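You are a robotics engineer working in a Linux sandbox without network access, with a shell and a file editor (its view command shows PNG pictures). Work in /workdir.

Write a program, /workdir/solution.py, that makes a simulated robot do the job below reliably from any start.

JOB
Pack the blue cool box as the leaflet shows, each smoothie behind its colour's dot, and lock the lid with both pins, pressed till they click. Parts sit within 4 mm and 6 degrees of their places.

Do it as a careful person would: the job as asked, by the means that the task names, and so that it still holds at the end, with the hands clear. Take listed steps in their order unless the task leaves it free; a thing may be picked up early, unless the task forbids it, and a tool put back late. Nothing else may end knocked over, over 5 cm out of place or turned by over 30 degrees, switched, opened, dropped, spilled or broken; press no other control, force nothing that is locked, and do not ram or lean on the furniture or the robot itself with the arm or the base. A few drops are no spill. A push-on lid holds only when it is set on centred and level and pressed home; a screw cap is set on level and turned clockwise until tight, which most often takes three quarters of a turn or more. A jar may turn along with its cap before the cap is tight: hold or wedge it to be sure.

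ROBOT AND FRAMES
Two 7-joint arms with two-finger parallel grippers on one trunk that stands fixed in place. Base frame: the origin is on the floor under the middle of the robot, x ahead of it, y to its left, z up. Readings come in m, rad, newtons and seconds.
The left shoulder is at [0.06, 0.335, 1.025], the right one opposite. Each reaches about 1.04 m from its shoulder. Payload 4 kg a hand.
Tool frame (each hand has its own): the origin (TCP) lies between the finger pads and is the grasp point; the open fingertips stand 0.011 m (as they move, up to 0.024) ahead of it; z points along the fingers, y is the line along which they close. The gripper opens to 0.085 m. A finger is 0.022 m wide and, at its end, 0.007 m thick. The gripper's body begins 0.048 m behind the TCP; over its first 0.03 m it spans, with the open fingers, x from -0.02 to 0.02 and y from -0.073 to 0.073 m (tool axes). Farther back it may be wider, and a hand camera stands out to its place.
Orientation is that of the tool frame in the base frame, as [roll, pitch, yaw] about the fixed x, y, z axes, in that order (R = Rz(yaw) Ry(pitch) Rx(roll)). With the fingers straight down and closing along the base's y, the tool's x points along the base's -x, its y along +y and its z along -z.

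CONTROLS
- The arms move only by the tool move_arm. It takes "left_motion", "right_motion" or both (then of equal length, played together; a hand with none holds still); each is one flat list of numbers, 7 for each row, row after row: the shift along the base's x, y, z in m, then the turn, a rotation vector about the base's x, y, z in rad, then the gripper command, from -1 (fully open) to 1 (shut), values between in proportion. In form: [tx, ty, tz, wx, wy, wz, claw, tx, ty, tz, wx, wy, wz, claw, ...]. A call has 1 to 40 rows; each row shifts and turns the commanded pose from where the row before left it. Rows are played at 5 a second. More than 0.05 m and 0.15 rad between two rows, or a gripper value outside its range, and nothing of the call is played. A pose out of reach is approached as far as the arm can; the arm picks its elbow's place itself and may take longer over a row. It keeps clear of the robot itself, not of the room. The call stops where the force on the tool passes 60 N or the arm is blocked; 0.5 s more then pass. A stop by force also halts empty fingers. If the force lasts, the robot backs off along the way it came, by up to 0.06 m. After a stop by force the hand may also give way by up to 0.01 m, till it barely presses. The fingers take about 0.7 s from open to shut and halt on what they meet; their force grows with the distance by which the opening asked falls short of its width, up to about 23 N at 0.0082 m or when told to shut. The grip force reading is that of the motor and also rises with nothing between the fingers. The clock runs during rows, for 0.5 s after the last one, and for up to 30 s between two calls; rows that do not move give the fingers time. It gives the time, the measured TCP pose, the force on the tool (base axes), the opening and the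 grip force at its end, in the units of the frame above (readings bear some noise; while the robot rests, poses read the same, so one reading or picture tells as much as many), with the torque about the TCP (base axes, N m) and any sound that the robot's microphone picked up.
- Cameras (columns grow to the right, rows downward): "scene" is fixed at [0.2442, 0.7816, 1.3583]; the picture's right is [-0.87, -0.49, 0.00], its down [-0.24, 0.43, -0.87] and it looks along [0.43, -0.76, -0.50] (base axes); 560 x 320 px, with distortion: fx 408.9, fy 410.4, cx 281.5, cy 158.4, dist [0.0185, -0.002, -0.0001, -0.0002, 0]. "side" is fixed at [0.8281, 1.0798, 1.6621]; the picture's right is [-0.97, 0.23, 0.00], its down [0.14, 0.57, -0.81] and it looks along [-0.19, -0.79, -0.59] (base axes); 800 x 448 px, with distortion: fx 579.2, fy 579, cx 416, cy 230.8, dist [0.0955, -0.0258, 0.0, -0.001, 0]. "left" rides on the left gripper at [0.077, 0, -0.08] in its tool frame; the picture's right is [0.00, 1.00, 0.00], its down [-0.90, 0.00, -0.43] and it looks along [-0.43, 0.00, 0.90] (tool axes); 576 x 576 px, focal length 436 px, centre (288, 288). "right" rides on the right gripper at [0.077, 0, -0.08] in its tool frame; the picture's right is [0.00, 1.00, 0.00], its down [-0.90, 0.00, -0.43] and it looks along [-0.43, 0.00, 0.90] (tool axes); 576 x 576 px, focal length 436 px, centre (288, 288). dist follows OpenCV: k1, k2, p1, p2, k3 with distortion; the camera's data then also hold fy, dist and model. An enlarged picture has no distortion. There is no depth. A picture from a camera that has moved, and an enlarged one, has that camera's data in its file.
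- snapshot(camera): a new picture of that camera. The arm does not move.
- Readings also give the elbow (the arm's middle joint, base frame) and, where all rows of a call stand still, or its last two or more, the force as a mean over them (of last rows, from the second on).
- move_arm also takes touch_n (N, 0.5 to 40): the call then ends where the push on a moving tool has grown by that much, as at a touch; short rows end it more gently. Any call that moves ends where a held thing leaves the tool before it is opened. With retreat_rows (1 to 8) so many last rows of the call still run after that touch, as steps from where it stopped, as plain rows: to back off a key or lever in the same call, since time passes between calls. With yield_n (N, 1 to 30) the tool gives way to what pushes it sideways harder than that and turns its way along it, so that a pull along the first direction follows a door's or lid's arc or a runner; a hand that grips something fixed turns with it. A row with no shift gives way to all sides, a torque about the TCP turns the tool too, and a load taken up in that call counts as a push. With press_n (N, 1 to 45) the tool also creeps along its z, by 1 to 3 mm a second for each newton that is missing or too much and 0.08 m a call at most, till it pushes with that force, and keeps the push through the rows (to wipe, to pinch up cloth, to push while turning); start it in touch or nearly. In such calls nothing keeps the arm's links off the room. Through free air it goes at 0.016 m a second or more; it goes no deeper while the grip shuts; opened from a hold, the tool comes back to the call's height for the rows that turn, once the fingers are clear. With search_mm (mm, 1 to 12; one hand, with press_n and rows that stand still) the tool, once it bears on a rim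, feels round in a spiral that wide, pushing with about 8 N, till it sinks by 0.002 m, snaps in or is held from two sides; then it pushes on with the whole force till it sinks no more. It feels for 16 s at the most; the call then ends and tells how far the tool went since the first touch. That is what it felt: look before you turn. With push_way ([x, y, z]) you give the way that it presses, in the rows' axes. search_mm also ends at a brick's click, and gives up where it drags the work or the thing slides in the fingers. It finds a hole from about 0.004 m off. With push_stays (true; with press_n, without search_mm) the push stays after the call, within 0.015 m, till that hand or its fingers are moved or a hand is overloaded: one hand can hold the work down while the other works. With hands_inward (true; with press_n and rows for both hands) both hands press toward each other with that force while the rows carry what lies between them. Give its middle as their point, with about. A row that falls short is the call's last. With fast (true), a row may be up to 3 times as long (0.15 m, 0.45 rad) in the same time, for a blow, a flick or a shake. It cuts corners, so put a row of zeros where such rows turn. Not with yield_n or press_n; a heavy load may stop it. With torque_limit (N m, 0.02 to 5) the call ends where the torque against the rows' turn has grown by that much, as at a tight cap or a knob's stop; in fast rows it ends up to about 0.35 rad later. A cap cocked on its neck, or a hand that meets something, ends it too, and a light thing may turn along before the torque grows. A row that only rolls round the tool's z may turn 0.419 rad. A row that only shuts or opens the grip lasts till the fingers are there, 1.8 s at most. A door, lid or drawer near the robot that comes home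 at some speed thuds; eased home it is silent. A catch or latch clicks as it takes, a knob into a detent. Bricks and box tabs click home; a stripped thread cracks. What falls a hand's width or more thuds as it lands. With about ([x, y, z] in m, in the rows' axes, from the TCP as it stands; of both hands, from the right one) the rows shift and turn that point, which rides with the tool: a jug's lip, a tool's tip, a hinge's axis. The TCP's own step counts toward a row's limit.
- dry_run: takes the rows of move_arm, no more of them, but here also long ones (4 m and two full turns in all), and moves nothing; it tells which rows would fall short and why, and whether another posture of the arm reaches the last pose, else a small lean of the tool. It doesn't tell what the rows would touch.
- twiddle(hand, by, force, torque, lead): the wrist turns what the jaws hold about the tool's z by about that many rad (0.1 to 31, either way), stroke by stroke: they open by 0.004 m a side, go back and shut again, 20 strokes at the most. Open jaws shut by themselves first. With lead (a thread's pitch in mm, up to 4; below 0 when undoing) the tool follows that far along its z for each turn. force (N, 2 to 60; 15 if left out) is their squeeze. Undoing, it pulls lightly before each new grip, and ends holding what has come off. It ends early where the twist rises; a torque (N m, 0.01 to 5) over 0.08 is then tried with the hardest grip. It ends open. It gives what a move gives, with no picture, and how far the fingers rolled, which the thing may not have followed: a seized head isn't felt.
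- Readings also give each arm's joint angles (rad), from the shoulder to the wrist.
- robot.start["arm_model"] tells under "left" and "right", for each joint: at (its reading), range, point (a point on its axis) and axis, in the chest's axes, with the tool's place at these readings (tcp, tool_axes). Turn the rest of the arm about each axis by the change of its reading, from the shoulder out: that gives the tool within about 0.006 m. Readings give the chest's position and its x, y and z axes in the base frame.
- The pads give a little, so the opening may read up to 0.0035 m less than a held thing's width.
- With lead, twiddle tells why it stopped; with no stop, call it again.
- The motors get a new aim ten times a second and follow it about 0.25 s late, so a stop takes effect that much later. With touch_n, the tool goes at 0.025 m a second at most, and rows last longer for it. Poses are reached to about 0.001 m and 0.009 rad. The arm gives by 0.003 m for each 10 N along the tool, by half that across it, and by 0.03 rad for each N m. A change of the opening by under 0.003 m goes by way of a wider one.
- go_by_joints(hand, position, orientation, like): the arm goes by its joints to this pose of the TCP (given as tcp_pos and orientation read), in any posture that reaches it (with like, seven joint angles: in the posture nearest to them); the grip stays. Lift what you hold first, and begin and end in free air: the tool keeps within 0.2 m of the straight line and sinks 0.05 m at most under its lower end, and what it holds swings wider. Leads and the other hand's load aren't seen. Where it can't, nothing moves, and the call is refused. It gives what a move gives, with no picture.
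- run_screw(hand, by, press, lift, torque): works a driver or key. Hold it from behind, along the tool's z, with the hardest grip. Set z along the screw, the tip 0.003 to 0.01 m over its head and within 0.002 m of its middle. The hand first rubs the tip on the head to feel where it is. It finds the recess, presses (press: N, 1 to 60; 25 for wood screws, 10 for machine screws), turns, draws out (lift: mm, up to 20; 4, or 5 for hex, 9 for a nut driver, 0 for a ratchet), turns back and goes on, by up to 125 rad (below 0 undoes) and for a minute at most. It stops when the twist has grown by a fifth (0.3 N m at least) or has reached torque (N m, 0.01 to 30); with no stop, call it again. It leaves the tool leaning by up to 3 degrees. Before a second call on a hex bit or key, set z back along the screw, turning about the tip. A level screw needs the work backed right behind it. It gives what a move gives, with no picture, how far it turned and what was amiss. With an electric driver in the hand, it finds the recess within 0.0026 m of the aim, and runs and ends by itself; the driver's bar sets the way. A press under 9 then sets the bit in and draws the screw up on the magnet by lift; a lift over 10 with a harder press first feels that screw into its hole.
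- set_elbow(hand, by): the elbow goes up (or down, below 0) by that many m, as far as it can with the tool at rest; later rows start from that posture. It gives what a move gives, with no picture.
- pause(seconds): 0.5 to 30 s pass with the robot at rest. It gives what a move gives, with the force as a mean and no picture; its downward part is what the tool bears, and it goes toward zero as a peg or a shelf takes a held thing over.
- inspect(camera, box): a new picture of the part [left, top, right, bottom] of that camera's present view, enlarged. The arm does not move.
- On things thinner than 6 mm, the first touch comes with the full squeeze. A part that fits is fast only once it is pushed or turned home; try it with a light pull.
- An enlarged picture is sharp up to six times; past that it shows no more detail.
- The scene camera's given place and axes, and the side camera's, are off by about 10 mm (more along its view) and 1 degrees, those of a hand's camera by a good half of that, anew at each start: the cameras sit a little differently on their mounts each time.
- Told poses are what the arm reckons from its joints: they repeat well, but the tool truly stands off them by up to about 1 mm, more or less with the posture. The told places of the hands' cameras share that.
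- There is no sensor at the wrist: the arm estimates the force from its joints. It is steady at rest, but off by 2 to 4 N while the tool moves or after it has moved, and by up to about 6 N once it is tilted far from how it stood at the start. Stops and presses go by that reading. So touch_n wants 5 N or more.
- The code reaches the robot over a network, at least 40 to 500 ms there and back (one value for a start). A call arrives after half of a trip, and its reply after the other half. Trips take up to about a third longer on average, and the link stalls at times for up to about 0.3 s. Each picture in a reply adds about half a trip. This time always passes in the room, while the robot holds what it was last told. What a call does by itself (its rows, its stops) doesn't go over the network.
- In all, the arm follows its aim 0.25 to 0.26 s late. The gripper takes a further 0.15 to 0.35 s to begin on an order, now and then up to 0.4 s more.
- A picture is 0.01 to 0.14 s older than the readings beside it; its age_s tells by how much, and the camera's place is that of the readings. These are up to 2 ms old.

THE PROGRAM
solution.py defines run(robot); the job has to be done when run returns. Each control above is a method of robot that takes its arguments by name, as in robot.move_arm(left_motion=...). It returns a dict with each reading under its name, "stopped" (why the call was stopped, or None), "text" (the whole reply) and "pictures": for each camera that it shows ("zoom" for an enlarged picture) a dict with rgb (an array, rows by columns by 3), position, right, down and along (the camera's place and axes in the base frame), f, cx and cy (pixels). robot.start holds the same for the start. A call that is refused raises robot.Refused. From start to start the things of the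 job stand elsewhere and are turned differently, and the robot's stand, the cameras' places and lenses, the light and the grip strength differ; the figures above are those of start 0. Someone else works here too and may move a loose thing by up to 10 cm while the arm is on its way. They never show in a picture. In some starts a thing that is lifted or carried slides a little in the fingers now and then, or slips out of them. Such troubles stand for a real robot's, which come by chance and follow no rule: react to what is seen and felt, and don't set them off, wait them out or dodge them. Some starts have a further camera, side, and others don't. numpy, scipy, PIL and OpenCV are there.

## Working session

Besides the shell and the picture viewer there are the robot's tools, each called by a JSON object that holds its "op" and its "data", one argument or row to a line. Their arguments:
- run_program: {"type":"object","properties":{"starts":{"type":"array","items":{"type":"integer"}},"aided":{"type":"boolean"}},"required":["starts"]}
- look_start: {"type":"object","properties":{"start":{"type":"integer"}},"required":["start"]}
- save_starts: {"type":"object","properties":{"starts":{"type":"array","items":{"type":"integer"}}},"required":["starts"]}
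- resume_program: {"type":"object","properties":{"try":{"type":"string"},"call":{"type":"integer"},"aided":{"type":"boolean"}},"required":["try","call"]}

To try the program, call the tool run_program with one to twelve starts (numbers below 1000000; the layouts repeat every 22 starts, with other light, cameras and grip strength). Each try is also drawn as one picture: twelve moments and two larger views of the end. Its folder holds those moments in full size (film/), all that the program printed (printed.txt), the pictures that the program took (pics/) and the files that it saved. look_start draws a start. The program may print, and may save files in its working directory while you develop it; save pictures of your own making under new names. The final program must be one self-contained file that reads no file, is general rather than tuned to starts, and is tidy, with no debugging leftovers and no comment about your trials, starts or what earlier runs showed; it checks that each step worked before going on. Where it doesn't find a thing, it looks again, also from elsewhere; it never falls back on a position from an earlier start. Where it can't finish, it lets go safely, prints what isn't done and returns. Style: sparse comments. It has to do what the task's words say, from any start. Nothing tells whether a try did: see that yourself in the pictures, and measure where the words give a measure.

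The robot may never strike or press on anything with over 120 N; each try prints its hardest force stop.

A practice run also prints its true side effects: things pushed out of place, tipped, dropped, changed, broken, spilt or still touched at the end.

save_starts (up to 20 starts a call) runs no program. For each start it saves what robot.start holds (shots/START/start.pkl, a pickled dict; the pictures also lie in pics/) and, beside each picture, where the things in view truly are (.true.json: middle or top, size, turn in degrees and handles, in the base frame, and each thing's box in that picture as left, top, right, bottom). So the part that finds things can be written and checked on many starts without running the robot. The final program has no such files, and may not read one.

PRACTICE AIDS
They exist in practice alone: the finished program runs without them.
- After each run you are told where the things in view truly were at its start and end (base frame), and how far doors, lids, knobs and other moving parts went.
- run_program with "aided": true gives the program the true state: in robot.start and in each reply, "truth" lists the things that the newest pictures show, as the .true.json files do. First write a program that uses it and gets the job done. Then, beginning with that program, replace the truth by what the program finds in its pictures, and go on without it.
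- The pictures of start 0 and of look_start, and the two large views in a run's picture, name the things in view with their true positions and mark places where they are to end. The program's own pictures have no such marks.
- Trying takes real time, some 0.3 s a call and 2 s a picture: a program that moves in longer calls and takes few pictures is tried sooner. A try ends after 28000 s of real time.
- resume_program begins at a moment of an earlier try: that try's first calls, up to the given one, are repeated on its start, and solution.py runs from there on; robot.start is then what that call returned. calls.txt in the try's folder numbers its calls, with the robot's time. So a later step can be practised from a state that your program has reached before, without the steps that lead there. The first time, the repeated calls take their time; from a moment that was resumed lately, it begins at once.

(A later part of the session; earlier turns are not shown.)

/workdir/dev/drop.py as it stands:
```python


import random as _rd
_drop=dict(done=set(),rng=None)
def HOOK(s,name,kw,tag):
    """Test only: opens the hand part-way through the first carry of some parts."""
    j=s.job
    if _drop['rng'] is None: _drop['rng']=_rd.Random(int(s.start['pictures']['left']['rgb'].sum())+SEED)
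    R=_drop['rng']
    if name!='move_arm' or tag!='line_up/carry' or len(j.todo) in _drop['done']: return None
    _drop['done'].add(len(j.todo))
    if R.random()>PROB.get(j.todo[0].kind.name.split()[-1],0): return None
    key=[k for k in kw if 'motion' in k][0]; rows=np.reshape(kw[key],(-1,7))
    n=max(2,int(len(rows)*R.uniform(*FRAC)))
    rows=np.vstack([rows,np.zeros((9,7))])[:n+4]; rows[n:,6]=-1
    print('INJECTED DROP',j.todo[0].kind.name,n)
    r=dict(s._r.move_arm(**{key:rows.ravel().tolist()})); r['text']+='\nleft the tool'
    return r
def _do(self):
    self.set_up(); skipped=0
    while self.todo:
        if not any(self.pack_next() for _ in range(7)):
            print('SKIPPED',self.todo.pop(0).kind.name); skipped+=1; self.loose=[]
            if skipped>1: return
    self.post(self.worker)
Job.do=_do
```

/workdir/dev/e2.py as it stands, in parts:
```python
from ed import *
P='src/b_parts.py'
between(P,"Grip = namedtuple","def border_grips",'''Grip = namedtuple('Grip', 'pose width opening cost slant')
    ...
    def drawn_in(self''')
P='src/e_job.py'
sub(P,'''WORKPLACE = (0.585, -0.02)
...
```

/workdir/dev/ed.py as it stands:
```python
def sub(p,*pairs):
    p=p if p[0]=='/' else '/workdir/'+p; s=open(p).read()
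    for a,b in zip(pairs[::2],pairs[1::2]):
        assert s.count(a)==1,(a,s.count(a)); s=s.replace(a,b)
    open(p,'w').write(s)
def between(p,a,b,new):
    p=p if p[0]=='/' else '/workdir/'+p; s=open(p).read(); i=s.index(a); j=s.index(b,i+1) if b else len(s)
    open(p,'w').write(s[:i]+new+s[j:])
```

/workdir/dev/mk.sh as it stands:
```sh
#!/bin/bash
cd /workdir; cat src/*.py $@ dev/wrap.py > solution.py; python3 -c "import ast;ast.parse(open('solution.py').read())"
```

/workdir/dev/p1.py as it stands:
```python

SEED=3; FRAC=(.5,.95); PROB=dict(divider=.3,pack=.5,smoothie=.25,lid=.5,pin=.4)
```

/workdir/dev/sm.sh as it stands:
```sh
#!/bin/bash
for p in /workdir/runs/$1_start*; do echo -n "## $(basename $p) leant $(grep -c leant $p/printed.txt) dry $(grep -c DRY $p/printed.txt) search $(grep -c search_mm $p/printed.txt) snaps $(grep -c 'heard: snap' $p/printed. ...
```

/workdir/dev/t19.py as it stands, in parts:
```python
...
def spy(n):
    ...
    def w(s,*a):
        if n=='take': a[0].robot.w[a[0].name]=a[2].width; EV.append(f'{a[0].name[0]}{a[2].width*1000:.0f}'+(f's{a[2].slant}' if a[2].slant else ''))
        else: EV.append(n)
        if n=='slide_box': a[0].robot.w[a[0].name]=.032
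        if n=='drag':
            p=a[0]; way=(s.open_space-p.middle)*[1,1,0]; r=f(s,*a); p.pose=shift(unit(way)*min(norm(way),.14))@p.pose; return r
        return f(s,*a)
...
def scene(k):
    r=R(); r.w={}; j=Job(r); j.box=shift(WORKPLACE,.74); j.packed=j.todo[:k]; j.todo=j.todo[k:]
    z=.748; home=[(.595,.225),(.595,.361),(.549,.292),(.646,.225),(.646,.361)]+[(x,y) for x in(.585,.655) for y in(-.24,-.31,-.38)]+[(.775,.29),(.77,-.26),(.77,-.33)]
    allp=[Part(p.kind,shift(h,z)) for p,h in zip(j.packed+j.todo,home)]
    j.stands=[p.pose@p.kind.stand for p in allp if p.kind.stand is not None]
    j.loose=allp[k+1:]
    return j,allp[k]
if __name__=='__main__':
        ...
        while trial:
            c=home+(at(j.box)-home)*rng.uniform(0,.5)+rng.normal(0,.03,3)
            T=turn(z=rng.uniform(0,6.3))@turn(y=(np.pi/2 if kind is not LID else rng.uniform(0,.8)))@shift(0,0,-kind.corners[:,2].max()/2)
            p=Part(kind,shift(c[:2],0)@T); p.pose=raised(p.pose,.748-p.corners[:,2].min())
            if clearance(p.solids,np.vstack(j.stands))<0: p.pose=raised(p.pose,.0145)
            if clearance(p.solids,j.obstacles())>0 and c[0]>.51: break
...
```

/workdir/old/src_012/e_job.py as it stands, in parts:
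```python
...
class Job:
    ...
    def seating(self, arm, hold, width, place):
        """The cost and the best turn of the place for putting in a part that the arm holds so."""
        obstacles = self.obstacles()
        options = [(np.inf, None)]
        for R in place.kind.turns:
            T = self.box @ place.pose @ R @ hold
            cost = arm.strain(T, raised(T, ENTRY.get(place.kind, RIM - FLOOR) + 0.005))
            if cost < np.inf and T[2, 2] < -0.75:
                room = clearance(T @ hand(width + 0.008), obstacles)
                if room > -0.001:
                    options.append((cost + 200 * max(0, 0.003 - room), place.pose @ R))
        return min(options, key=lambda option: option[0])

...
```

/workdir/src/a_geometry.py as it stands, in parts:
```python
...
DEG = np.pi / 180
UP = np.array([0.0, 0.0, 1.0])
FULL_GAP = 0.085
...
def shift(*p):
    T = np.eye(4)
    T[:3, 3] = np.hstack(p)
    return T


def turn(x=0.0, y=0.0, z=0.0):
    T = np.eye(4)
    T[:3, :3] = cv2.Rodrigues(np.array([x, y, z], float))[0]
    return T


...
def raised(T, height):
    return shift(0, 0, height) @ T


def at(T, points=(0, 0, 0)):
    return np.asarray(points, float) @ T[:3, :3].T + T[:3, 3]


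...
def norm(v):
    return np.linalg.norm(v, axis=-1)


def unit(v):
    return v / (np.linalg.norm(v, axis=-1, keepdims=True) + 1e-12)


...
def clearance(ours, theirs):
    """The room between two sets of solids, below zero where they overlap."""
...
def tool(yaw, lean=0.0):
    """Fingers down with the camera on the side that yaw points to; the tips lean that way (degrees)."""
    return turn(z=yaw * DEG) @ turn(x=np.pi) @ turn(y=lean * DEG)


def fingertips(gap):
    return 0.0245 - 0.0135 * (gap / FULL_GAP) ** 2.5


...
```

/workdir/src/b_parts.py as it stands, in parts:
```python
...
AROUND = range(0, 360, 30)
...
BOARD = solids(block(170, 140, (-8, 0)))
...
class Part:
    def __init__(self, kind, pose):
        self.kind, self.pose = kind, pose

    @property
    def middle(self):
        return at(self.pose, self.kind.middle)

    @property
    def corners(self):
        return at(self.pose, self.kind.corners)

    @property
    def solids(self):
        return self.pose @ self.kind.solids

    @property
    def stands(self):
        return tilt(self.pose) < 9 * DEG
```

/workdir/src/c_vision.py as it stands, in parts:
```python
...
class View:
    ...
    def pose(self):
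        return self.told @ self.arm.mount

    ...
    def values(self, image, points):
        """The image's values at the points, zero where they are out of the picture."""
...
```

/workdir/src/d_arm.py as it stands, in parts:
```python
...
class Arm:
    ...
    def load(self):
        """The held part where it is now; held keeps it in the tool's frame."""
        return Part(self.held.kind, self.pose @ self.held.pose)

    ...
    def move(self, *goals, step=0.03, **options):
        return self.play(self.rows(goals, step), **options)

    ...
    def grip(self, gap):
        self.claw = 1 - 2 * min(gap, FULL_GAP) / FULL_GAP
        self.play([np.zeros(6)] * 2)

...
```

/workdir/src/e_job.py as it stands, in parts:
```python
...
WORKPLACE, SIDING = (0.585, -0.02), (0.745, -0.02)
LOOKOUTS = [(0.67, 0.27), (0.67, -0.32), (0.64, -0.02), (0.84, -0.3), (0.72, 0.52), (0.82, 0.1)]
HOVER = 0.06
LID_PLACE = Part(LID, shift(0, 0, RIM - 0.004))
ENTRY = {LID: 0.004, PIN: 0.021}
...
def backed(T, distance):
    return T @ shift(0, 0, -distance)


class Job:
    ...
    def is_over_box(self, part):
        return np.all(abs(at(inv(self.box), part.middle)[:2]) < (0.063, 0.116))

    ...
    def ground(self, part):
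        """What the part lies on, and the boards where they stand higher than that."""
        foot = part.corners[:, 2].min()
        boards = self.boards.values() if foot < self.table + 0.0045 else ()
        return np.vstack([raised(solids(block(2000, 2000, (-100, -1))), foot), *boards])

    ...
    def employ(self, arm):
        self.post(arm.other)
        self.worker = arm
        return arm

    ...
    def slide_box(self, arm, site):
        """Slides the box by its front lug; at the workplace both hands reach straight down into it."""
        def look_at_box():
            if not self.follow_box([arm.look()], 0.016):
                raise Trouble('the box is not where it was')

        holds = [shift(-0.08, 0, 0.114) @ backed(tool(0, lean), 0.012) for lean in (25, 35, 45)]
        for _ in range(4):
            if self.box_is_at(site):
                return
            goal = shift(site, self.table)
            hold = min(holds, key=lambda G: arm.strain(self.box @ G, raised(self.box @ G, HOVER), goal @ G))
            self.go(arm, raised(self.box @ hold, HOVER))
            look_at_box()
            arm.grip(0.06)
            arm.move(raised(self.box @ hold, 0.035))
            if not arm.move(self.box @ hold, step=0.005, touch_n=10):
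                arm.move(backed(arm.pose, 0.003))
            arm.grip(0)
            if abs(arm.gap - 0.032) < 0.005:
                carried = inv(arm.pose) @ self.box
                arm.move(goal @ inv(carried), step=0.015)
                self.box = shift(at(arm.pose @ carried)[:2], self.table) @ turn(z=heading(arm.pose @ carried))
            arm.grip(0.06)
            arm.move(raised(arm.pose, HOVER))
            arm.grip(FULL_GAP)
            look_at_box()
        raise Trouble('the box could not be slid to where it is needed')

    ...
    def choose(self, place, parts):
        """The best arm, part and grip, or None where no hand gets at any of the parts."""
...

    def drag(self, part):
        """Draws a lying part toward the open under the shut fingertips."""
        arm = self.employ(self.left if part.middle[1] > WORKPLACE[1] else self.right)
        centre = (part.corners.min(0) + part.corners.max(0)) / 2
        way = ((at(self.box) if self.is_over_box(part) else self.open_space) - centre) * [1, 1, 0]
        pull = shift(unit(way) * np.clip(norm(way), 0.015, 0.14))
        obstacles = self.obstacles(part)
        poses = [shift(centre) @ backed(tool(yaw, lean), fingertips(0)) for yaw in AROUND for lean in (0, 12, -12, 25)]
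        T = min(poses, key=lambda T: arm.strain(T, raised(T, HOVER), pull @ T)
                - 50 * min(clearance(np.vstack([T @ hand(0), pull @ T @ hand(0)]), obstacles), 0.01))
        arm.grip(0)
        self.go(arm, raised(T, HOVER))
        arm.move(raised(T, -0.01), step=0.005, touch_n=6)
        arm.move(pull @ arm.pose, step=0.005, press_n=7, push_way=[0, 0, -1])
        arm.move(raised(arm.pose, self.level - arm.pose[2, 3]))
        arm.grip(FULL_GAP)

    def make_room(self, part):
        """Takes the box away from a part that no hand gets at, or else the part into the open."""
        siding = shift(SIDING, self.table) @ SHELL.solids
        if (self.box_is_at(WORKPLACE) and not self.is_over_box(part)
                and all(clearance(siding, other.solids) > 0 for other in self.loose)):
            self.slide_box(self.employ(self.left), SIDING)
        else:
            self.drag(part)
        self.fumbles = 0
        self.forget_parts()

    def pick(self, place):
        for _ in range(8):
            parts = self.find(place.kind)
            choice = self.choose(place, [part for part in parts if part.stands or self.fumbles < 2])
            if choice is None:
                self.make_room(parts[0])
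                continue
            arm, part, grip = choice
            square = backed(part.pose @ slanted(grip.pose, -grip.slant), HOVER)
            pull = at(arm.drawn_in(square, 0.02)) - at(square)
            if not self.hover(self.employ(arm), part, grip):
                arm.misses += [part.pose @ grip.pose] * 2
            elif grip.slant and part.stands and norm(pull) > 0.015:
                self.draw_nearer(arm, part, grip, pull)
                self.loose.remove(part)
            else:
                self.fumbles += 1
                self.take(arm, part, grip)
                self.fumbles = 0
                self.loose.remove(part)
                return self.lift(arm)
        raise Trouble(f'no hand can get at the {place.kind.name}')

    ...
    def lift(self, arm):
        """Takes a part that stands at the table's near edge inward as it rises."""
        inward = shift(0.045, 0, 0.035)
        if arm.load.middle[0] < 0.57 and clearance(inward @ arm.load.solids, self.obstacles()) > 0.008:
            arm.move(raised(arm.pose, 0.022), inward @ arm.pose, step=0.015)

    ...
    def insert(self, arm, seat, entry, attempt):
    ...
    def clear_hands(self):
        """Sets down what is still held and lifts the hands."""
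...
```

```bash
cd /workdir && python3 - <<'E'
import sys; sys.path.insert(0,'dev')
from ed import *
J='src/e_job.py'
between(J,"    def drag(self, part):","        obstacles = self.obstacles(part)\n        poses",'''    def way_out(self, part, place):
        """A level shift of the part: unblocked, toward the open, and best to where a hand gets at it."""
        obstacles = np.vstack([self.obstacles(), self.ground(part)])
        goal = at(self.box) if self.is_over_box(part) else self.open_space

        def cost(pull):
            room = min(clearance(shift(pull * k / 4) @ part.solids, obstacles) for k in range(5))
            return norm((part.centre + pull - goal)[:2]) - 20 * min(room, -0.003)

        pulls = [at(turn(z=way * DEG), [far, 0, 0]) for way in AROUND for far in (0.025, 0.05, 0.09, 0.14)]
        pulls = [shift(pull) for pull in sorted(pulls, key=cost) if part.centre[0] + pull[0] > NEAR_EDGE - 0.02]
        return next((pull for pull in pulls[:16] if self.choose(place, [Part(part.kind, pull @ part.pose)])), pulls[0])

    def drag(self, part, pull):
        """Draws a lying part along under the shut fingertips."""
        arm = self.employ(self.left if part.middle[1] > WORKPLACE[1] else self.right)
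''')
sub(J,"""        obstacles = self.obstacles(part)
        poses = [shift(centre) @ backed(tool(yaw, lean), fingertips(0)) for yaw in AROUND for lean in (0, 12, -12, 25)]
""","""        obstacles = self.obstacles()
        poses = [shift(part.centre) @ backed(tool(*way), fingertips(0)) for way in product(AROUND, (0, 12, -12, 25, 40))]
""",
"""        arm.move(raised(arm.pose, self.level - arm.pose[2, 3]))
        arm.grip(FULL_GAP)

    def make_room(self, part):""","""        arm.move(raised(arm.pose, HOVER))
        self.clear_hands()

    def make_room(self, part, place):""",
"            self.drag(part)\n","            self.loose.remove(part)\n            self.drag(part, self.way_out(part, place))\n",
"self.make_room(parts[0])","self.make_room(parts[0], place)",
"arm.load.middle[0] < 0.57","arm.load.middle[0] < NEAR_EDGE",
"HOVER = 0.06\n","NEAR_EDGE = 0.57\nHOVER = 0.06\n")
sub('src/b_parts.py',"""    @property
    def solids(self):""","""    @property
    def centre(self):
        return at(self.pose, self.kind.corners[:, 2].max() / 2 * UP)

    @property
    def solids(self):""")
sub('dev/t19.py',"p=a[0]; way=(s.open_space-p.middle)*[1,1,0]; r=f(s,*a); p.pose=shift(unit(way)*min(norm(way),.14))@p.pose; return r","p=a[0]; r=f(s,*a); p.pose=a[1]@p.pose; s.loose.append(p); return r",
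"    j.loose=allp[k+1:]\n","    j.loose=allp[k+1:]; j.boards={0:shift(.695,.29,.748)@BOARD,1:shift(.695,-.32,.748)@BOARD}\n",
"p.pose=raised(p.pose,.748-p.corners[:,2].min())\n","p.pose=raised(p.pose,.74-p.corners[:,2].min())\n            if clearance(p.solids,np.vstack(list(j.boards.values())))<0: p.pose=raised(p.pose,.008)\n",
"rng.uniform(0,.5)+rng.normal(0,.03,3)","rng.uniform(0,.8)+rng.normal(0,.06,3)")
E
cd dev; OMP_NUM_THREADS=1 timeout 550 python3 t19.py 20 0 2 3 > /tmp/a.txt & cd /workdir/dev; OMP_NUM_THREADS=1 timeout 550 python3 t19.py 20 5 12; wait; cat /tmp/a.txt; cd ..; dev/mk.sh dev/p1.py dev/drop.py
```

```text
purple smoothie 1.4s
    7 r44 l30
    3 drag r44 l30
    2 l30s-18 r44 l30
    2 slide_box r44 l30 slide_box
    1 r30
    1 slide_box l44 r30 slide_box
    1 slide_box drag l44 r30 slide_box
    1 l30s36 r44 l30
    1 slide_box drag r30s18 l44 r30 slide_box
    1 l30s27 r44 l30
pin 1.6s
    11 r8 l18
    2 r18s-9
    1 r18
    1 r8s-9 l18
    1 r18s9
    1 drag l8 r18
    1 r18s18 l18
    1 drag r8s9 l18
    1 l18s9
short divider 1.6s
    8 l75 r3
    5 slide_box drag l75 r3 slide_box
    2 slide_box drag drag l75 r3 slide_box
    2 slide_box l75 r3 slide_box
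    1 l3
    1 r75 l3
    1 drag drag drag drag drag drag drag drag FAIL no hand can get at the short divider
long divider 0.4s
    18 l75 r3
    1 l3
    1 slide_box drag l75 r3 slide_box
ice pack 0.9s
    15 l16 r20 l16
    3 slide_box l16 r20 l16 slide_box
    1 l16
    1 drag l16 r20 l16
```

```bash
cd /workdir && dev/mk.sh dev/p1.py dev/drop.py && grep -n "FRAC" solution.py
```

```text
1455:SEED=3; FRAC=(.5,.95); PROB=dict(divider=.3,pack=.5,smoothie=.25,lid=.5,pin=.4)
1469:    n=max(2,int(len(rows)*R.uniform(*FRAC)))
```

{"op": "run_program", "data": {
  "starts": [0,2,4,7,10,11,16,18],
  "aided": true
}}

```text
start 0: the program ran to its end; ended at 1286 s after 688 calls; force stops 0; side effects: none; picture: runs/016_start0/film.png
truly, at the start (base frame, m): blue cool box middle [0.812, -0.005, 0.801], turned -96.0 degrees; short divider middle [0.589, 0.356, 0.785], turned -89.0 degrees; short divider middle [0.592, 0.22, 0.785], turned -89.0 degrees; long divider middle [0.546, 0.287, 0.785], turned -89.0 degrees; ice pack middle [0.64, 0.357, 0.799], turned 1.0 degrees; ice pack middle [0.643, 0.221, 0.799], turned 1.0 degrees; green smoothie bottle middle [0.583, -0.222, 0.799], turned -94.0 degrees; green smoothie bottle middle [0.668, -0.228, 0.799], turned -94.0 degrees; yellow smoothie bottle middle [0.577, -0.307, 0.799], turned -94.0 degrees; yellow smoothie bottle middle [0.662, -0.313, 0.799], turned -94.0 degrees; purple smoothie bottle middle [0.572, -0.392, 0.799], turned -94.0 degrees; purple smoothie bottle middle [0.656, -0.398, 0.799], turned -94.0 degrees; cool box lid middle [0.774, 0.292, 0.772], turned -89.0 degrees; locking pin middle [0.766, -0.263, 0.766], turned -94.0 degrees; locking pin middle [0.761, -0.333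, 0.766], turned -94.0 degrees; yellow packing board middle [0.692, 0.29, 0.751], turned -89.0 degrees
truly, at the end (base frame, m): blue cool box middle [0.586, -0.019, 0.801], turned -90.0 degrees; short divider middle [0.585, 0.007, 0.79], turned -180.0 degrees; short divider middle [0.586, -0.046, 0.79], turned 0.0 degrees; long divider middle [0.585, -0.02, 0.79], turned -88.0 degrees; ice pack middle [0.585, 0.074, 0.804], turned -90.0 degrees; ice pack middle [0.587, -0.114, 0.804], turned 90.0 degrees; green smoothie bottle middle [0.559, 0.035, 0.804], turned -94.0 degrees; green smoothie bottle middle [0.612, 0.034, 0.804], turned -64.0 degrees; yellow smoothie bottle middle [0.56, -0.02, 0.804], turned -169.0 degrees; yellow smoothie bottle middle [0.612, -0.017, 0.804], turned -104.0 degrees; purple smoothie bottle middle [0.56, -0.072, 0.804], turned -95.0 degrees; purple smoothie bottle middle [0.612, -0.071, 0.804], turned -94.0 degrees; cool box lid middle [0.586, -0.02, 0.881], turned -90.0 degrees; locking pin middle [0.512, -0.02, 0.867], turned -93.0 degrees; locking pin middle [0.659, -0.019, 0.867], turned -95.0 degrees
                                                                                                                                                                                                                                                                                                                                                                                                                                                                                                                                                                                                                                                                                                                                                                                                                                                                                                                                                                                                                                                                                                                                                                                                                                                                                   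                                                                                                                                                                                                                                                                                                                                                                                                                                                                                                                                                                                                                                                                                                                                                                                                                                                                                                                                                                                                                                                                                                                                                                                                                                                                                                             end

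start 2: the program ran to its end; ended at 445 s after 218 calls; force stops 0; side effects: none; picture: runs/016_start2/film.png
truly, at the start (base frame, m): blue cool box middle [0.808, -0.024, 0.801], turned -89.0 degrees; short divider middle [0.592, 0.34, 0.785], turned -95.0 degrees; short divider middle [0.582, 0.204, 0.785], turned -95.0 degrees; long divider middle [0.542, 0.275, 0.785], turned -95.0 degrees; ice pack middle [0.643, 0.336, 0.799], turned -5.0 degrees; ice pack middle [0.632, 0.2, 0.799], turned -5.0 degrees; green smoothie bottle middle [0.579, -0.252, 0.799], turned -84.0 degrees; green smoothie bottle middle [0.663, -0.243, 0.799], turned -84.0 degrees; yellow smoothie bottle middle [0.589, -0.337, 0.799], turned -84.0 degrees; yellow smoothie bottle middle [0.673, -0.327, 0.799], turned -84.0 degrees; purple smoothie bottle middle [0.598, -0.421, 0.799], turned -84.0 degrees; purple smoothie bottle middle [0.682, -0.412, 0.799], turned -84.0 degrees; cool box lid middle [0.769, 0.257, 0.772], turned -95.0 degrees; locking pin middle [0.766, -0.26, 0.766], turned -84.0 degrees; locking pin middle [0.774, -0.329, 0.766], turned -84.0 degrees; yellow packing board middle [0.688, 0.264, 0.751], turned -95.0 degrees
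truly, at the end (base frame, m): blue cool box middle [0.748, -0.02, 0.801], turned -91.0 degrees; short divider middle [0.615, 0.063, 0.741], turned -89.0 degrees; short divider middle [0.747, -0.047, 0.79], turned -1.0 degrees; long divider middle [0.542, 0.275, 0.785], turned -95.0 degrees; ice pack middle [0.643, 0.336, 0.799], turned -5.0 degrees; ice pack middle [0.632, 0.2, 0.799], turned -5.0 degrees; green smoothie bottle middle [0.579, -0.252, 0.799], turned -84.0 degrees; green smoothie bottle middle [0.663, -0.243, 0.799], turned -84.0 degrees; yellow smoothie bottle middle [0.589, -0.337, 0.799], turned -84.0 degrees; yellow smoothie bottle middle [0.673, -0.327, 0.799], turned -84.0 degrees; purple smoothie bottle middle [0.598, -0.421, 0.799], turned -84.0 degrees; purple smoothie bottle middle [0.682, -0.412, 0.799], turned -84.0 degrees; cool box lid middle [0.769, 0.257, 0.772], turned -95.0 degrees; locking pin middle [0.766, -0.26, 0.766], turned -84.0 degrees; locking pin middle [0.774, -0.329, 0.766], turned -84.0 degrees; yellow packing board middle [0.688, 0.264, 0.751], turned -95.0 degrees
                                                                                                                                                                                                                                                                                                                                                                                                                                                                                                                                                                                                                                                                                                                                                                                                                                                                                                                                                                                                                                                                                                                                                                                                                                                                                                                 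                                                                                                                                                                                                                                                                                                                                                                                                                                                                                                                                                                                                                                                                                                                                                                                                                                                                                                                                                                                                                                                                                                                                                                                                                                                                               end

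start 4: the program ran to its end; ended at 553 s after 251 calls; force stops 0; side effects: none; picture: runs/016_start4/film.png
truly, at the start (base frame, m): blue cool box middle [0.79, -0.024, 0.801], turned -89.0 degrees; short divider middle [0.585, 0.326, 0.785], turned -92.0 degrees; short divider middle [0.581, 0.19, 0.785], turned -92.0 degrees; long divider middle [0.538, 0.26, 0.785], turned -92.0 degrees; ice pack middle [0.636, 0.325, 0.799], turned -2.0 degrees; ice pack middle [0.631, 0.189, 0.799], turned -2.0 degrees; green smoothie bottle middle [0.595, -0.241, 0.799], turned -88.0 degrees; green smoothie bottle middle [0.679, -0.238, 0.799], turned -88.0 degrees; yellow smoothie bottle middle [0.598, -0.326, 0.799], turned -88.0 degrees; yellow smoothie bottle middle [0.683, -0.323, 0.799], turned -88.0 degrees; purple smoothie bottle middle [0.601, -0.411, 0.799], turned -88.0 degrees; purple smoothie bottle middle [0.686, -0.408, 0.799], turned -88.0 degrees; cool box lid middle [0.765, 0.252, 0.772], turned -92.0 degrees; locking pin middle [0.781, -0.262, 0.766], turned -88.0 degrees; locking pin middle [0.783, -0.332, 0.766], turned -88.0 degrees; cream packing board middle [0.713, -0.324, 0.751], turned -88.0 degrees
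truly, at the end (base frame, m): blue cool box middle [0.586, -0.017, 0.801], turned -90.0 degrees; short divider middle [0.585, 0.008, 0.79], turned -180.0 degrees; short divider middle [0.586, -0.043, 0.79], turned 0.0 degrees; long divider middle [0.586, -0.018, 0.79], turned -87.0 degrees; ice pack middle [0.636, 0.325, 0.799], turned -2.0 degrees; ice pack middle [0.582, 0.036, 0.849], turned 39.0 degrees; green smoothie bottle middle [0.595, -0.241, 0.799], turned -88.0 degrees; green smoothie bottle middle [0.679, -0.238, 0.799], turned -88.0 degrees; yellow smoothie bottle middle [0.598, -0.326, 0.799], turned -88.0 degrees; yellow smoothie bottle middle [0.683, -0.323, 0.799], turned -88.0 degrees; purple smoothie bottle middle [0.601, -0.411, 0.799], turned -88.0 degrees; purple smoothie bottle middle [0.686, -0.408, 0.799], turned -88.0 degrees; cool box lid middle [0.766, 0.252, 0.772], turned -92.0 degrees; locking pin middle [0.781, -0.262, 0.766], turned -88.0 degrees; locking pin middle [0.783, -0.332, 0.766], turned -88.0 degrees; cream packing board middle [0.713, -0.324, 0.751], turned -88.0 degrees
                                                                                                                                                                                                                                                                                                                                                                                                                                                                                                                                                                                                                                                                                                                                                                                                                                                                                                                                                                                                                                                                                                                                                                                                                                                                                                              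                                                                                                                                                                                                                                                                                                                                                                                                                                                                                                                                                                                                                                                                                                                                                                                                                                                                                                                                                                                                                                                                                                                                                                                                                                                                                  end

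start 7: the program ran to its end; ended at 375 s after 199 calls; force stops 0; side effects: none; picture: runs/016_start7/film.png
truly, at the start (base frame, m): blue cool box middle [0.752, -0.015, 0.801], turned -113.0 degrees; short divider middle [0.593, 0.361, 0.785], turned -89.0 degrees; short divider middle [0.595, 0.225, 0.785], turned -89.0 degrees; long divider middle [0.549, 0.292, 0.785], turned -89.0 degrees; ice pack middle [0.644, 0.362, 0.799], turned 1.0 degrees; ice pack middle [0.646, 0.226, 0.799], turned 1.0 degrees; green smoothie bottle middle [0.601, -0.242, 0.799], turned -87.0 degrees; green smoothie bottle middle [0.686, -0.238, 0.799], turned -87.0 degrees; yellow smoothie bottle middle [0.605, -0.327, 0.799], turned -87.0 degrees; yellow smoothie bottle middle [0.69, -0.323, 0.799], turned -87.0 degrees; purple smoothie bottle middle [0.609, -0.412, 0.799], turned -87.0 degrees; purple smoothie bottle middle [0.694, -0.408, 0.799], turned -87.0 degrees; cool box lid middle [0.777, 0.297, 0.772], turned -89.0 degrees; locking pin middle [0.787, -0.261, 0.766], turned -87.0 degrees; locking pin middle [0.791, -0.331, 0.766], turned -87.0 degrees; yellow packing board middle [0.695, 0.295, 0.751], turned -89.0 degrees
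truly, at the end (base frame, m): blue cool box middle [0.74, -0.023, 0.801], turned -88.0 degrees; short divider middle [0.597, 0.107, 0.741], turned 177.0 degrees; short divider middle [0.741, -0.049, 0.79], turned 2.0 degrees; long divider middle [0.55, 0.294, 0.785], turned -89.0 degrees; ice pack middle [0.644, 0.364, 0.799], turned 1.0 degrees; ice pack middle [0.646, 0.228, 0.799], turned 1.0 degrees; green smoothie bottle middle [0.601, -0.242, 0.799], turned -87.0 degrees; green smoothie bottle middle [0.686, -0.238, 0.799], turned -87.0 degrees; yellow smoothie bottle middle [0.605, -0.327, 0.799], turned -87.0 degrees; yellow smoothie bottle middle [0.69, -0.323, 0.799], turned -87.0 degrees; purple smoothie bottle middle [0.609, -0.412, 0.799], turned -87.0 degrees; purple smoothie bottle middle [0.694, -0.408, 0.799], turned -87.0 degrees; cool box lid middle [0.777, 0.298, 0.772], turned -89.0 degrees; locking pin middle [0.787, -0.261, 0.766], turned -87.0 degrees; locking pin middle [0.791, -0.331, 0.766], turned -87.0 degrees; yellow packing board middle [0.695, 0.297, 0.751], turned -89.0 degrees
                                                                                                                                                                                                                                                                                                                                                                                                                                                                                                                                                                                                                                                                                                                                                                                                                                                                                                                                                                                                                                                                                                                                                                                                                                                                                                                   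                                                                                                                                                                                                                                                                                                                                                                                                                                                                                                                                                                                                                                                                                                                                                                                                                                                                                                                                                                                                                                                                                                                                                                                                                                                                             end

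start 10: the program ran to its end; ended at 2708 s after 1259 calls; force stops 0; side effects: cb pin0 on the floor; picture: runs/016_start10/film.png
truly, at the start (base frame, m): blue cool box middle [0.752, -0.014, 0.801], turned -84.0 degrees; short divider middle [0.588, 0.341, 0.785], turned -84.0 degrees; short divider middle [0.602, 0.205, 0.785], turned -84.0 degrees; long divider middle [0.55, 0.268, 0.785], turned -84.0 degrees; ice pack middle [0.639, 0.346, 0.799], turned 6.0 degrees; ice pack middle [0.652, 0.21, 0.799], turned 6.0 degrees; green smoothie bottle middle [0.608, -0.219, 0.799], turned -96.0 degrees; green smoothie bottle middle [0.693, -0.227, 0.799], turned -96.0 degrees; yellow smoothie bottle middle [0.6, -0.303, 0.799], turned -96.0 degrees; yellow smoothie bottle middle [0.685, -0.312, 0.799], turned -96.0 degrees; purple smoothie bottle middle [0.592, -0.388, 0.799], turned -96.0 degrees; purple smoothie bottle middle [0.676, -0.396, 0.799], turned -96.0 degrees; cool box lid middle [0.777, 0.291, 0.772], turned -84.0 degrees; locking pin middle [0.79, -0.265, 0.766], turned -96.0 degrees; locking pin middle [0.783, -0.335, 0.766], turned -96.0 degrees; yellow packing board middle [0.695, 0.283, 0.751], turned -84.0 degrees
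truly, at the end (base frame, m): blue cool box middle [0.581, -0.013, 0.801], turned -86.0 degrees; short divider middle [0.58, 0.013, 0.79], turned 4.0 degrees; short divider middle [0.584, -0.039, 0.79], turned -176.0 degrees; long divider middle [0.582, -0.013, 0.79], turned 94.0 degrees; ice pack middle [0.575, 0.081, 0.804], turned -87.0 degrees; ice pack middle [0.589, -0.108, 0.804], turned 94.0 degrees; green smoothie bottle middle [0.551, 0.037, 0.804], turned -98.0 degrees; green smoothie bottle middle [0.607, 0.041, 0.804], turned -64.0 degrees; yellow smoothie bottle middle [0.556, -0.016, 0.804], turned -92.0 degrees; yellow smoothie bottle middle [0.607, -0.012, 0.804], turned -97.0 degrees; purple smoothie bottle middle [0.56, -0.066, 0.804], turned -91.0 degrees; purple smoothie bottle middle [0.612, -0.064, 0.804], turned -92.0 degrees; cool box lid middle [0.581, -0.013, 0.881], turned 94.0 degrees; locking pin middle [0.381, -0.052, 0.009], turned -133.0 degrees; locking pin middle [0.507, -0.018, 0.867], turned -94.0 degrees
                                                                                                                                                                                                                                                                                                                                                                                                                                                                                                                                                                                                                                                                                                                                                                                                                                                                                                                                                                                                                                                                                                                                                                                                                                                                                                                                                                                         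                                                                                                                                                                                                                                                                                                                                                                                                                                                                                                                                                                                                                                                                                                                                                                                                                                                                                                                                                                                                                                                                                                                                                                                                       end

start 11: the program ran to its end; ended at 2566 s after 1053 calls; force stops 0; side effects: cb ice0 on the floor; picture: runs/016_start11/film.png
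truly, at the start (base frame, m): blue cool box middle [0.791, -0.023, 0.801], turned -79.0 degrees; short divider middle [0.613, 0.375, 0.785], turned -100.0 degrees; short divider middle [0.59, 0.241, 0.785], turned -100.0 degrees; long divider middle [0.557, 0.316, 0.785], turned -100.0 degrees; ice pack middle [0.663, 0.367, 0.799], turned -10.0 degrees; ice pack middle [0.64, 0.233, 0.799], turned -10.0 degrees; green smoothie bottle middle [0.569, -0.238, 0.799], turned -88.0 degrees; green smoothie bottle middle [0.654, -0.236, 0.799], turned -88.0 degrees; yellow smoothie bottle middle [0.571, -0.323, 0.799], turned -88.0 degrees; yellow smoothie bottle middle [0.656, -0.321, 0.799], turned -88.0 degrees; purple smoothie bottle middle [0.574, -0.408, 0.799], turned -88.0 degrees; purple smoothie bottle middle [0.659, -0.406, 0.799], turned -88.0 degrees; cool box lid middle [0.782, 0.277, 0.772], turned -100.0 degrees; locking pin middle [0.755, -0.261, 0.766], turned -88.0 degrees; locking pin middle [0.757, -0.331, 0.766], turned -88.0 degrees; yellow packing board middle [0.701, 0.291, 0.751], turned -100.0 degrees
truly, at the end (base frame, m): blue cool box middle [0.587, -0.018, 0.801], turned -90.0 degrees; short divider middle [0.56, 0.002, 0.799], turned 0.0 degrees; short divider middle [0.587, -0.045, 0.79], turned -180.0 degrees; long divider middle [0.587, -0.019, 0.79], turned -90.0 degrees; ice pack middle [0.387, -0.086, 0.01], turned -104.0 degrees; ice pack middle [0.587, -0.113, 0.804], turned -90.0 degrees; green smoothie bottle middle [0.569, -0.238, 0.799], turned -88.0 degrees; green smoothie bottle middle [0.654, -0.236, 0.799], turned -88.0 degrees; yellow smoothie bottle middle [0.571, -0.323, 0.799], turned -88.0 degrees; yellow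 smoothie bottle middle [0.656, -0.321, 0.799], turned -88.0 degrees; purple smoothie bottle middle [0.574, -0.408, 0.799], turned -88.0 degrees; purple smoothie bottle middle [0.659, -0.406, 0.799], turned -88.0 degrees; cool box lid middle [0.782, 0.277, 0.772], turned -100.0 degrees; locking pin middle [0.755, -0.261, 0.766], turned -88.0 degrees; locking pin middle [0.757, -0.331, 0.766], turned -88.0 degrees; yellow packing board middle [0.701, 0.291, 0.751], turned -100.0 degrees
                                                                                                                                                                                                                                                                                                                                                                                                                                                                                                                                                                                                                                                                                                                                                                                                                                                                                                                                                                                                                                                                                                                                                                                                                                                                                                                                                                                                                                                                                                                                                                                                                                                                                                                                                                                                                                                                                                                                                                                     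                                                                                                                                                                                                                                                                                                                                                                                                                                                                                                                                                                                                           end

start 16: the program ran to its end; ended at 4455 s after 1532 calls; force stops 0; side effects: none; picture: runs/016_start16/film.png
truly, at the start (base frame, m): blue cool box middle [0.786, -0.045, 0.801], turned -87.0 degrees; short divider middle [0.604, 0.329, 0.785], turned -93.0 degrees; short divider middle [0.598, 0.193, 0.785], turned -93.0 degrees; long divider middle [0.556, 0.263, 0.785], turned -93.0 degrees; ice pack middle [0.655, 0.327, 0.799], turned -3.0 degrees; ice pack middle [0.649, 0.191, 0.799], turned -3.0 degrees; green smoothie bottle middle [0.594, -0.245, 0.799], turned -88.0 degrees; green smoothie bottle middle [0.679, -0.243, 0.799], turned -88.0 degrees; yellow smoothie bottle middle [0.597, -0.33, 0.799], turned -88.0 degrees; yellow smoothie bottle middle [0.682, -0.328, 0.799], turned -88.0 degrees; purple smoothie bottle middle [0.599, -0.415, 0.799], turned -88.0 degrees; purple smoothie bottle middle [0.684, -0.413, 0.799], turned -88.0 degrees; cool box lid middle [0.784, 0.253, 0.772], turned -93.0 degrees; locking pin middle [0.78, -0.268, 0.766], turned -88.0 degrees; locking pin middle [0.782, -0.338, 0.766], turned -88.0 degrees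; yellow packing board middle [0.702, 0.256, 0.751], turned -93.0 degrees
truly, at the end (base frame, m): blue cool box middle [0.587, -0.02, 0.801], turned -90.0 degrees; short divider middle [0.587, 0.004, 0.776], turned 0.0 degrees; short divider middle [0.587, -0.045, 0.79], turned 0.0 degrees; long divider middle [0.607, 0.006, 0.813], turned -111.0 degrees; ice pack middle [0.655, 0.327, 0.799], turned -3.0 degrees; ice pack middle [0.649, 0.191, 0.799], turned -3.0 degrees; green smoothie bottle middle [0.594, -0.245, 0.799], turned -88.0 degrees; green smoothie bottle middle [0.679, -0.243, 0.799], turned -88.0 degrees; yellow smoothie bottle middle [0.597, -0.33, 0.799], turned -88.0 degrees; yellow smoothie bottle middle [0.682, -0.328, 0.799], turned -88.0 degrees; purple smoothie bottle middle [0.599, -0.415, 0.799], turned -88.0 degrees; purple smoothie bottle middle [0.684, -0.413, 0.799], turned -88.0 degrees; cool box lid middle [0.784, 0.252, 0.772], turned -93.0 degrees; locking pin middle [0.78, -0.268, 0.766], turned -88.0 degrees; locking pin middle [0.782, -0.338, 0.766], turned -88.0 degrees; yellow packing board middle [0.702, 0.256, 0.751], turned -93.0 degrees
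                                                                                                                                                                                                                                                                                                                                                                                                                                                                                                                                                                                                                                                                                                                                                                                                                                                                                                                                                                                                                                                                                                                                                                                                                                                                                                                                                                                                                                                                                                                                                                                                                                                                                                                                                                                                                                                                                                                                                                                                                                                                                                                                                                                                                                                                                                                                                                                                                                                                                                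                                                                                                end

start 18: the program ran to its end; ended at 3617 s after 1495 calls; force stops 0; side effects: none; picture: runs/016_start18/film.png
truly, at the start (base frame, m): blue cool box middle [0.785, -0.015, 0.801], turned -65.0 degrees; short divider middle [0.605, 0.371, 0.785], turned -88.0 degrees; short divider middle [0.61, 0.235, 0.785], turned -88.0 degrees; long divider middle [0.562, 0.302, 0.785], turned -88.0 degrees; ice pack middle [0.656, 0.373, 0.799], turned 2.0 degrees; ice pack middle [0.66, 0.237, 0.799], turned 2.0 degrees; green smoothie bottle middle [0.57, -0.27, 0.799], turned -81.0 degrees; green smoothie bottle middle [0.654, -0.257, 0.799], turned -81.0 degrees; yellow smoothie bottle middle [0.583, -0.354, 0.799], turned -81.0 degrees; yellow smoothie bottle middle [0.667, -0.341, 0.799], turned -81.0 degrees; purple smoothie bottle middle [0.597, -0.438, 0.799], turned -81.0 degrees; purple smoothie bottle middle [0.681, -0.425, 0.799], turned -81.0 degrees; cool box lid middle [0.79, 0.31, 0.772], turned -88.0 degrees; locking pin middle [0.757, -0.269, 0.766], turned -81.0 degrees; locking pin middle [0.768, -0.338, 0.766], turned -81.0 degrees; cream packing board middle [0.697, -0.339, 0.751], turned -81.0 degrees
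truly, at the end (base frame, m): blue cool box middle [0.582, -0.017, 0.801], turned -92.0 degrees; short divider middle [0.582, 0.008, 0.79], turned 178.0 degrees; short divider middle [0.581, -0.044, 0.79], turned -2.0 degrees; long divider middle [0.578, 0.054, 0.83], turned -92.0 degrees; ice pack middle [0.585, 0.078, 0.804], turned -92.0 degrees; ice pack middle [0.58, -0.11, 0.804], turned 88.0 degrees; green smoothie bottle middle [0.554, 0.033, 0.804], turned -80.0 degrees; green smoothie bottle middle [0.598, 0.031, 0.804], turned -30.0 degrees; yellow smoothie bottle middle [0.583, -0.354, 0.799], turned -81.0 degrees; yellow smoothie bottle middle [0.667, -0.341, 0.799], turned -81.0 degrees; purple smoothie bottle middle [0.597, -0.438, 0.799], turned -81.0 degrees; purple smoothie bottle middle [0.681, -0.425, 0.799], turned -81.0 degrees; cool box lid middle [0.79, 0.31, 0.772], turned -88.0 degrees; locking pin middle [0.757, -0.269, 0.766], turned -81.0 degrees; locking pin middle [0.768, -0.338, 0.766], turned -81.0 degrees; yellow packing board middle [0.708, 0.307, 0.751], turned -88.0 degrees
                                                                                                                                                                                                                                                                                                                                                                                                                                                                                                                                                                                                                                                                                                                                                                                                                                                                                                                                                                                                                                                                                                                                                                                                                                                                                                                   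                                                                                                                                                                                                                                                                                                                                                                                                                                                                                                                                                                                                                                                                                                                                                                                                                                                                                                                                                                                                                                                                                                                                                                                                                                                                             end
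```

```bash
cd /workdir; dev/sm.sh 016 | sed -E 's/NO GRIP [a-z ]*\[[^|]*/NG/g; s/fingers (did not get|met something at) the/\1/g' | cut -c1-1300; for s in 2 4 7; do grep -A30 Traceback runs/016_start$s/printed.txt | grep -v '^ *\^' | tail -9 | head -6| cut -c1-160; done
```

```text
## 016_start0 leant 0 dry 1 search 0 snaps 2: short slipped|DROP ice pack 9|ice pack slipped|DROP ice pack 9|ice pack slipped|2 DID hand_over|DROP yellow 11|yellow slipped|NG|NG|DID drag|yellow slipped|DID draw_nearer|The cool box is packed and both pins have clicked.|
## 016_start10 leant 0 dry 1 search 0 snaps 1: DROP short 15|short slipped|DROP long 9|long slipped|DROP ice pack 11|ice pack slipped|green slipped|DROP lid 28|lid slipped|DROP pin 14|pin slipped|DID hand_over|7 no pin was found|SKIPPED pin|The cool box is packed and both pins have clicked.|
## 016_start11 leant 0 dry 0 search 0 snaps 0: DROP short 16|short slipped|6 no short was found|SKIPPED short|DROP ice pack 12|ice pack slipped|6 no ice pack was found|SKIPPED ice pack|The cool box is packed and both pins have clicked.|
## 016_start16 leant 0 dry 0 search 0 snaps 0: DROP short 15|short slipped|NG|NG|NG|NG|NG|NG|NG|NG|NG|DID drag|NG|DID drag|NG|DID drag|NG|DID drag|NG|DID drag|NG|DID drag|NG|DID drag|NG|DID drag|no hand can get at the short|NG|DID drag|NG|NG|DID drag|NG|NG|DID drag|NG|NG|DID drag|NG|NG|DID drag|NG|NG|DID drag|NG|NG|DID drag|NG|NG|DID drag|no hand can get at the short|NG|NG|DID drag|NG|NG|DID drag|NG|NG|DID drag|NG|NG|DID drag|NG|NG|NG|DID drag|2 no short was found|NG|NG|NG|NG|NG|DID drag|NG|NG|NG|NG|NG|DID drag|2 no short was found|SKIPPED short|DROP long 13|long slipped|6 no long was found|SKIPPED long|The cool box is packed and both pins have clicked.|
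## 016_start18 leant 0 dry 0 search 14 snaps 0: DROP short 14|short slipped|3 DID hand_over|DROP long 11|long slipped|NG|NG|NG|DID drag|6 no long was found|SKIPPED long|DROP ice pack 11|ice pack slipped|DROP ice pack 9|ice pack slipped|2 DID hand_over|green slipped|green does not go in|green is not seen in the hand|2 met something at green|no green was found|did not get green|green is not where it was|no green was found|SKIPPED green|The cool box is packed and both pins have clicked.|
## 016_start2 leant 0 dry 1 search 0 snaps 0: DROP short 13|short slipped|NG|2 met something at short|Traceback (most recent call last):|IndexError: list index out of range||
## 016_start4 leant 0 dry 1 search 0 snaps 0: DROP ice pack 11|ice pack slipped|2 met something at ice pack|Traceback (most recent call last):|IndexError: list index out of range||
## 016_start7 leant 0 dry 1 search 0 snaps 0: DROP short 10|short slipped|NG|2 did not get short|Traceback (most recent call last):|IndexError: list index out of range||
    r=f(*a,**k); after(r,*a,**k); return r
                 ~~~~~^^^^^^^^^^
  File "solution.py", line 1555, in <lambda>
    _patch(Job,'choose',lambda r,job,place,parts:print('=====',r[0].name,_err(r[1]),'grip',np.round(at(r[2].pose)*1000),np.round(r[2].pose[:3,2],2),np.round(r[2
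                                                                                                                                                                
IndexError: list index out of range
    r=f(*a,**k); after(r,*a,**k); return r
                 ~~~~~^^^^^^^^^^
  File "solution.py", line 1555, in <lambda>
    _patch(Job,'choose',lambda r,job,place,parts:print('=====',r[0].name,_err(r[1]),'grip',np.round(at(r[2].pose)*1000),np.round(r[2].pose[:3,2],2),np.round(r[2
                                                                                                                                                                
IndexError: list index out of range
    r=f(*a,**k); after(r,*a,**k); return r
                 ~~~~~^^^^^^^^^^
  File "solution.py", line 1555, in <lambda>
    _patch(Job,'choose',lambda r,job,place,parts:print('=====',r[0].name,_err(r[1]),'grip',np.round(at(r[2].pose)*1000),np.round(r[2].pose[:3,2],2),np.round(r[2
                                                                                                                                                                
IndexError: list index out of range
```

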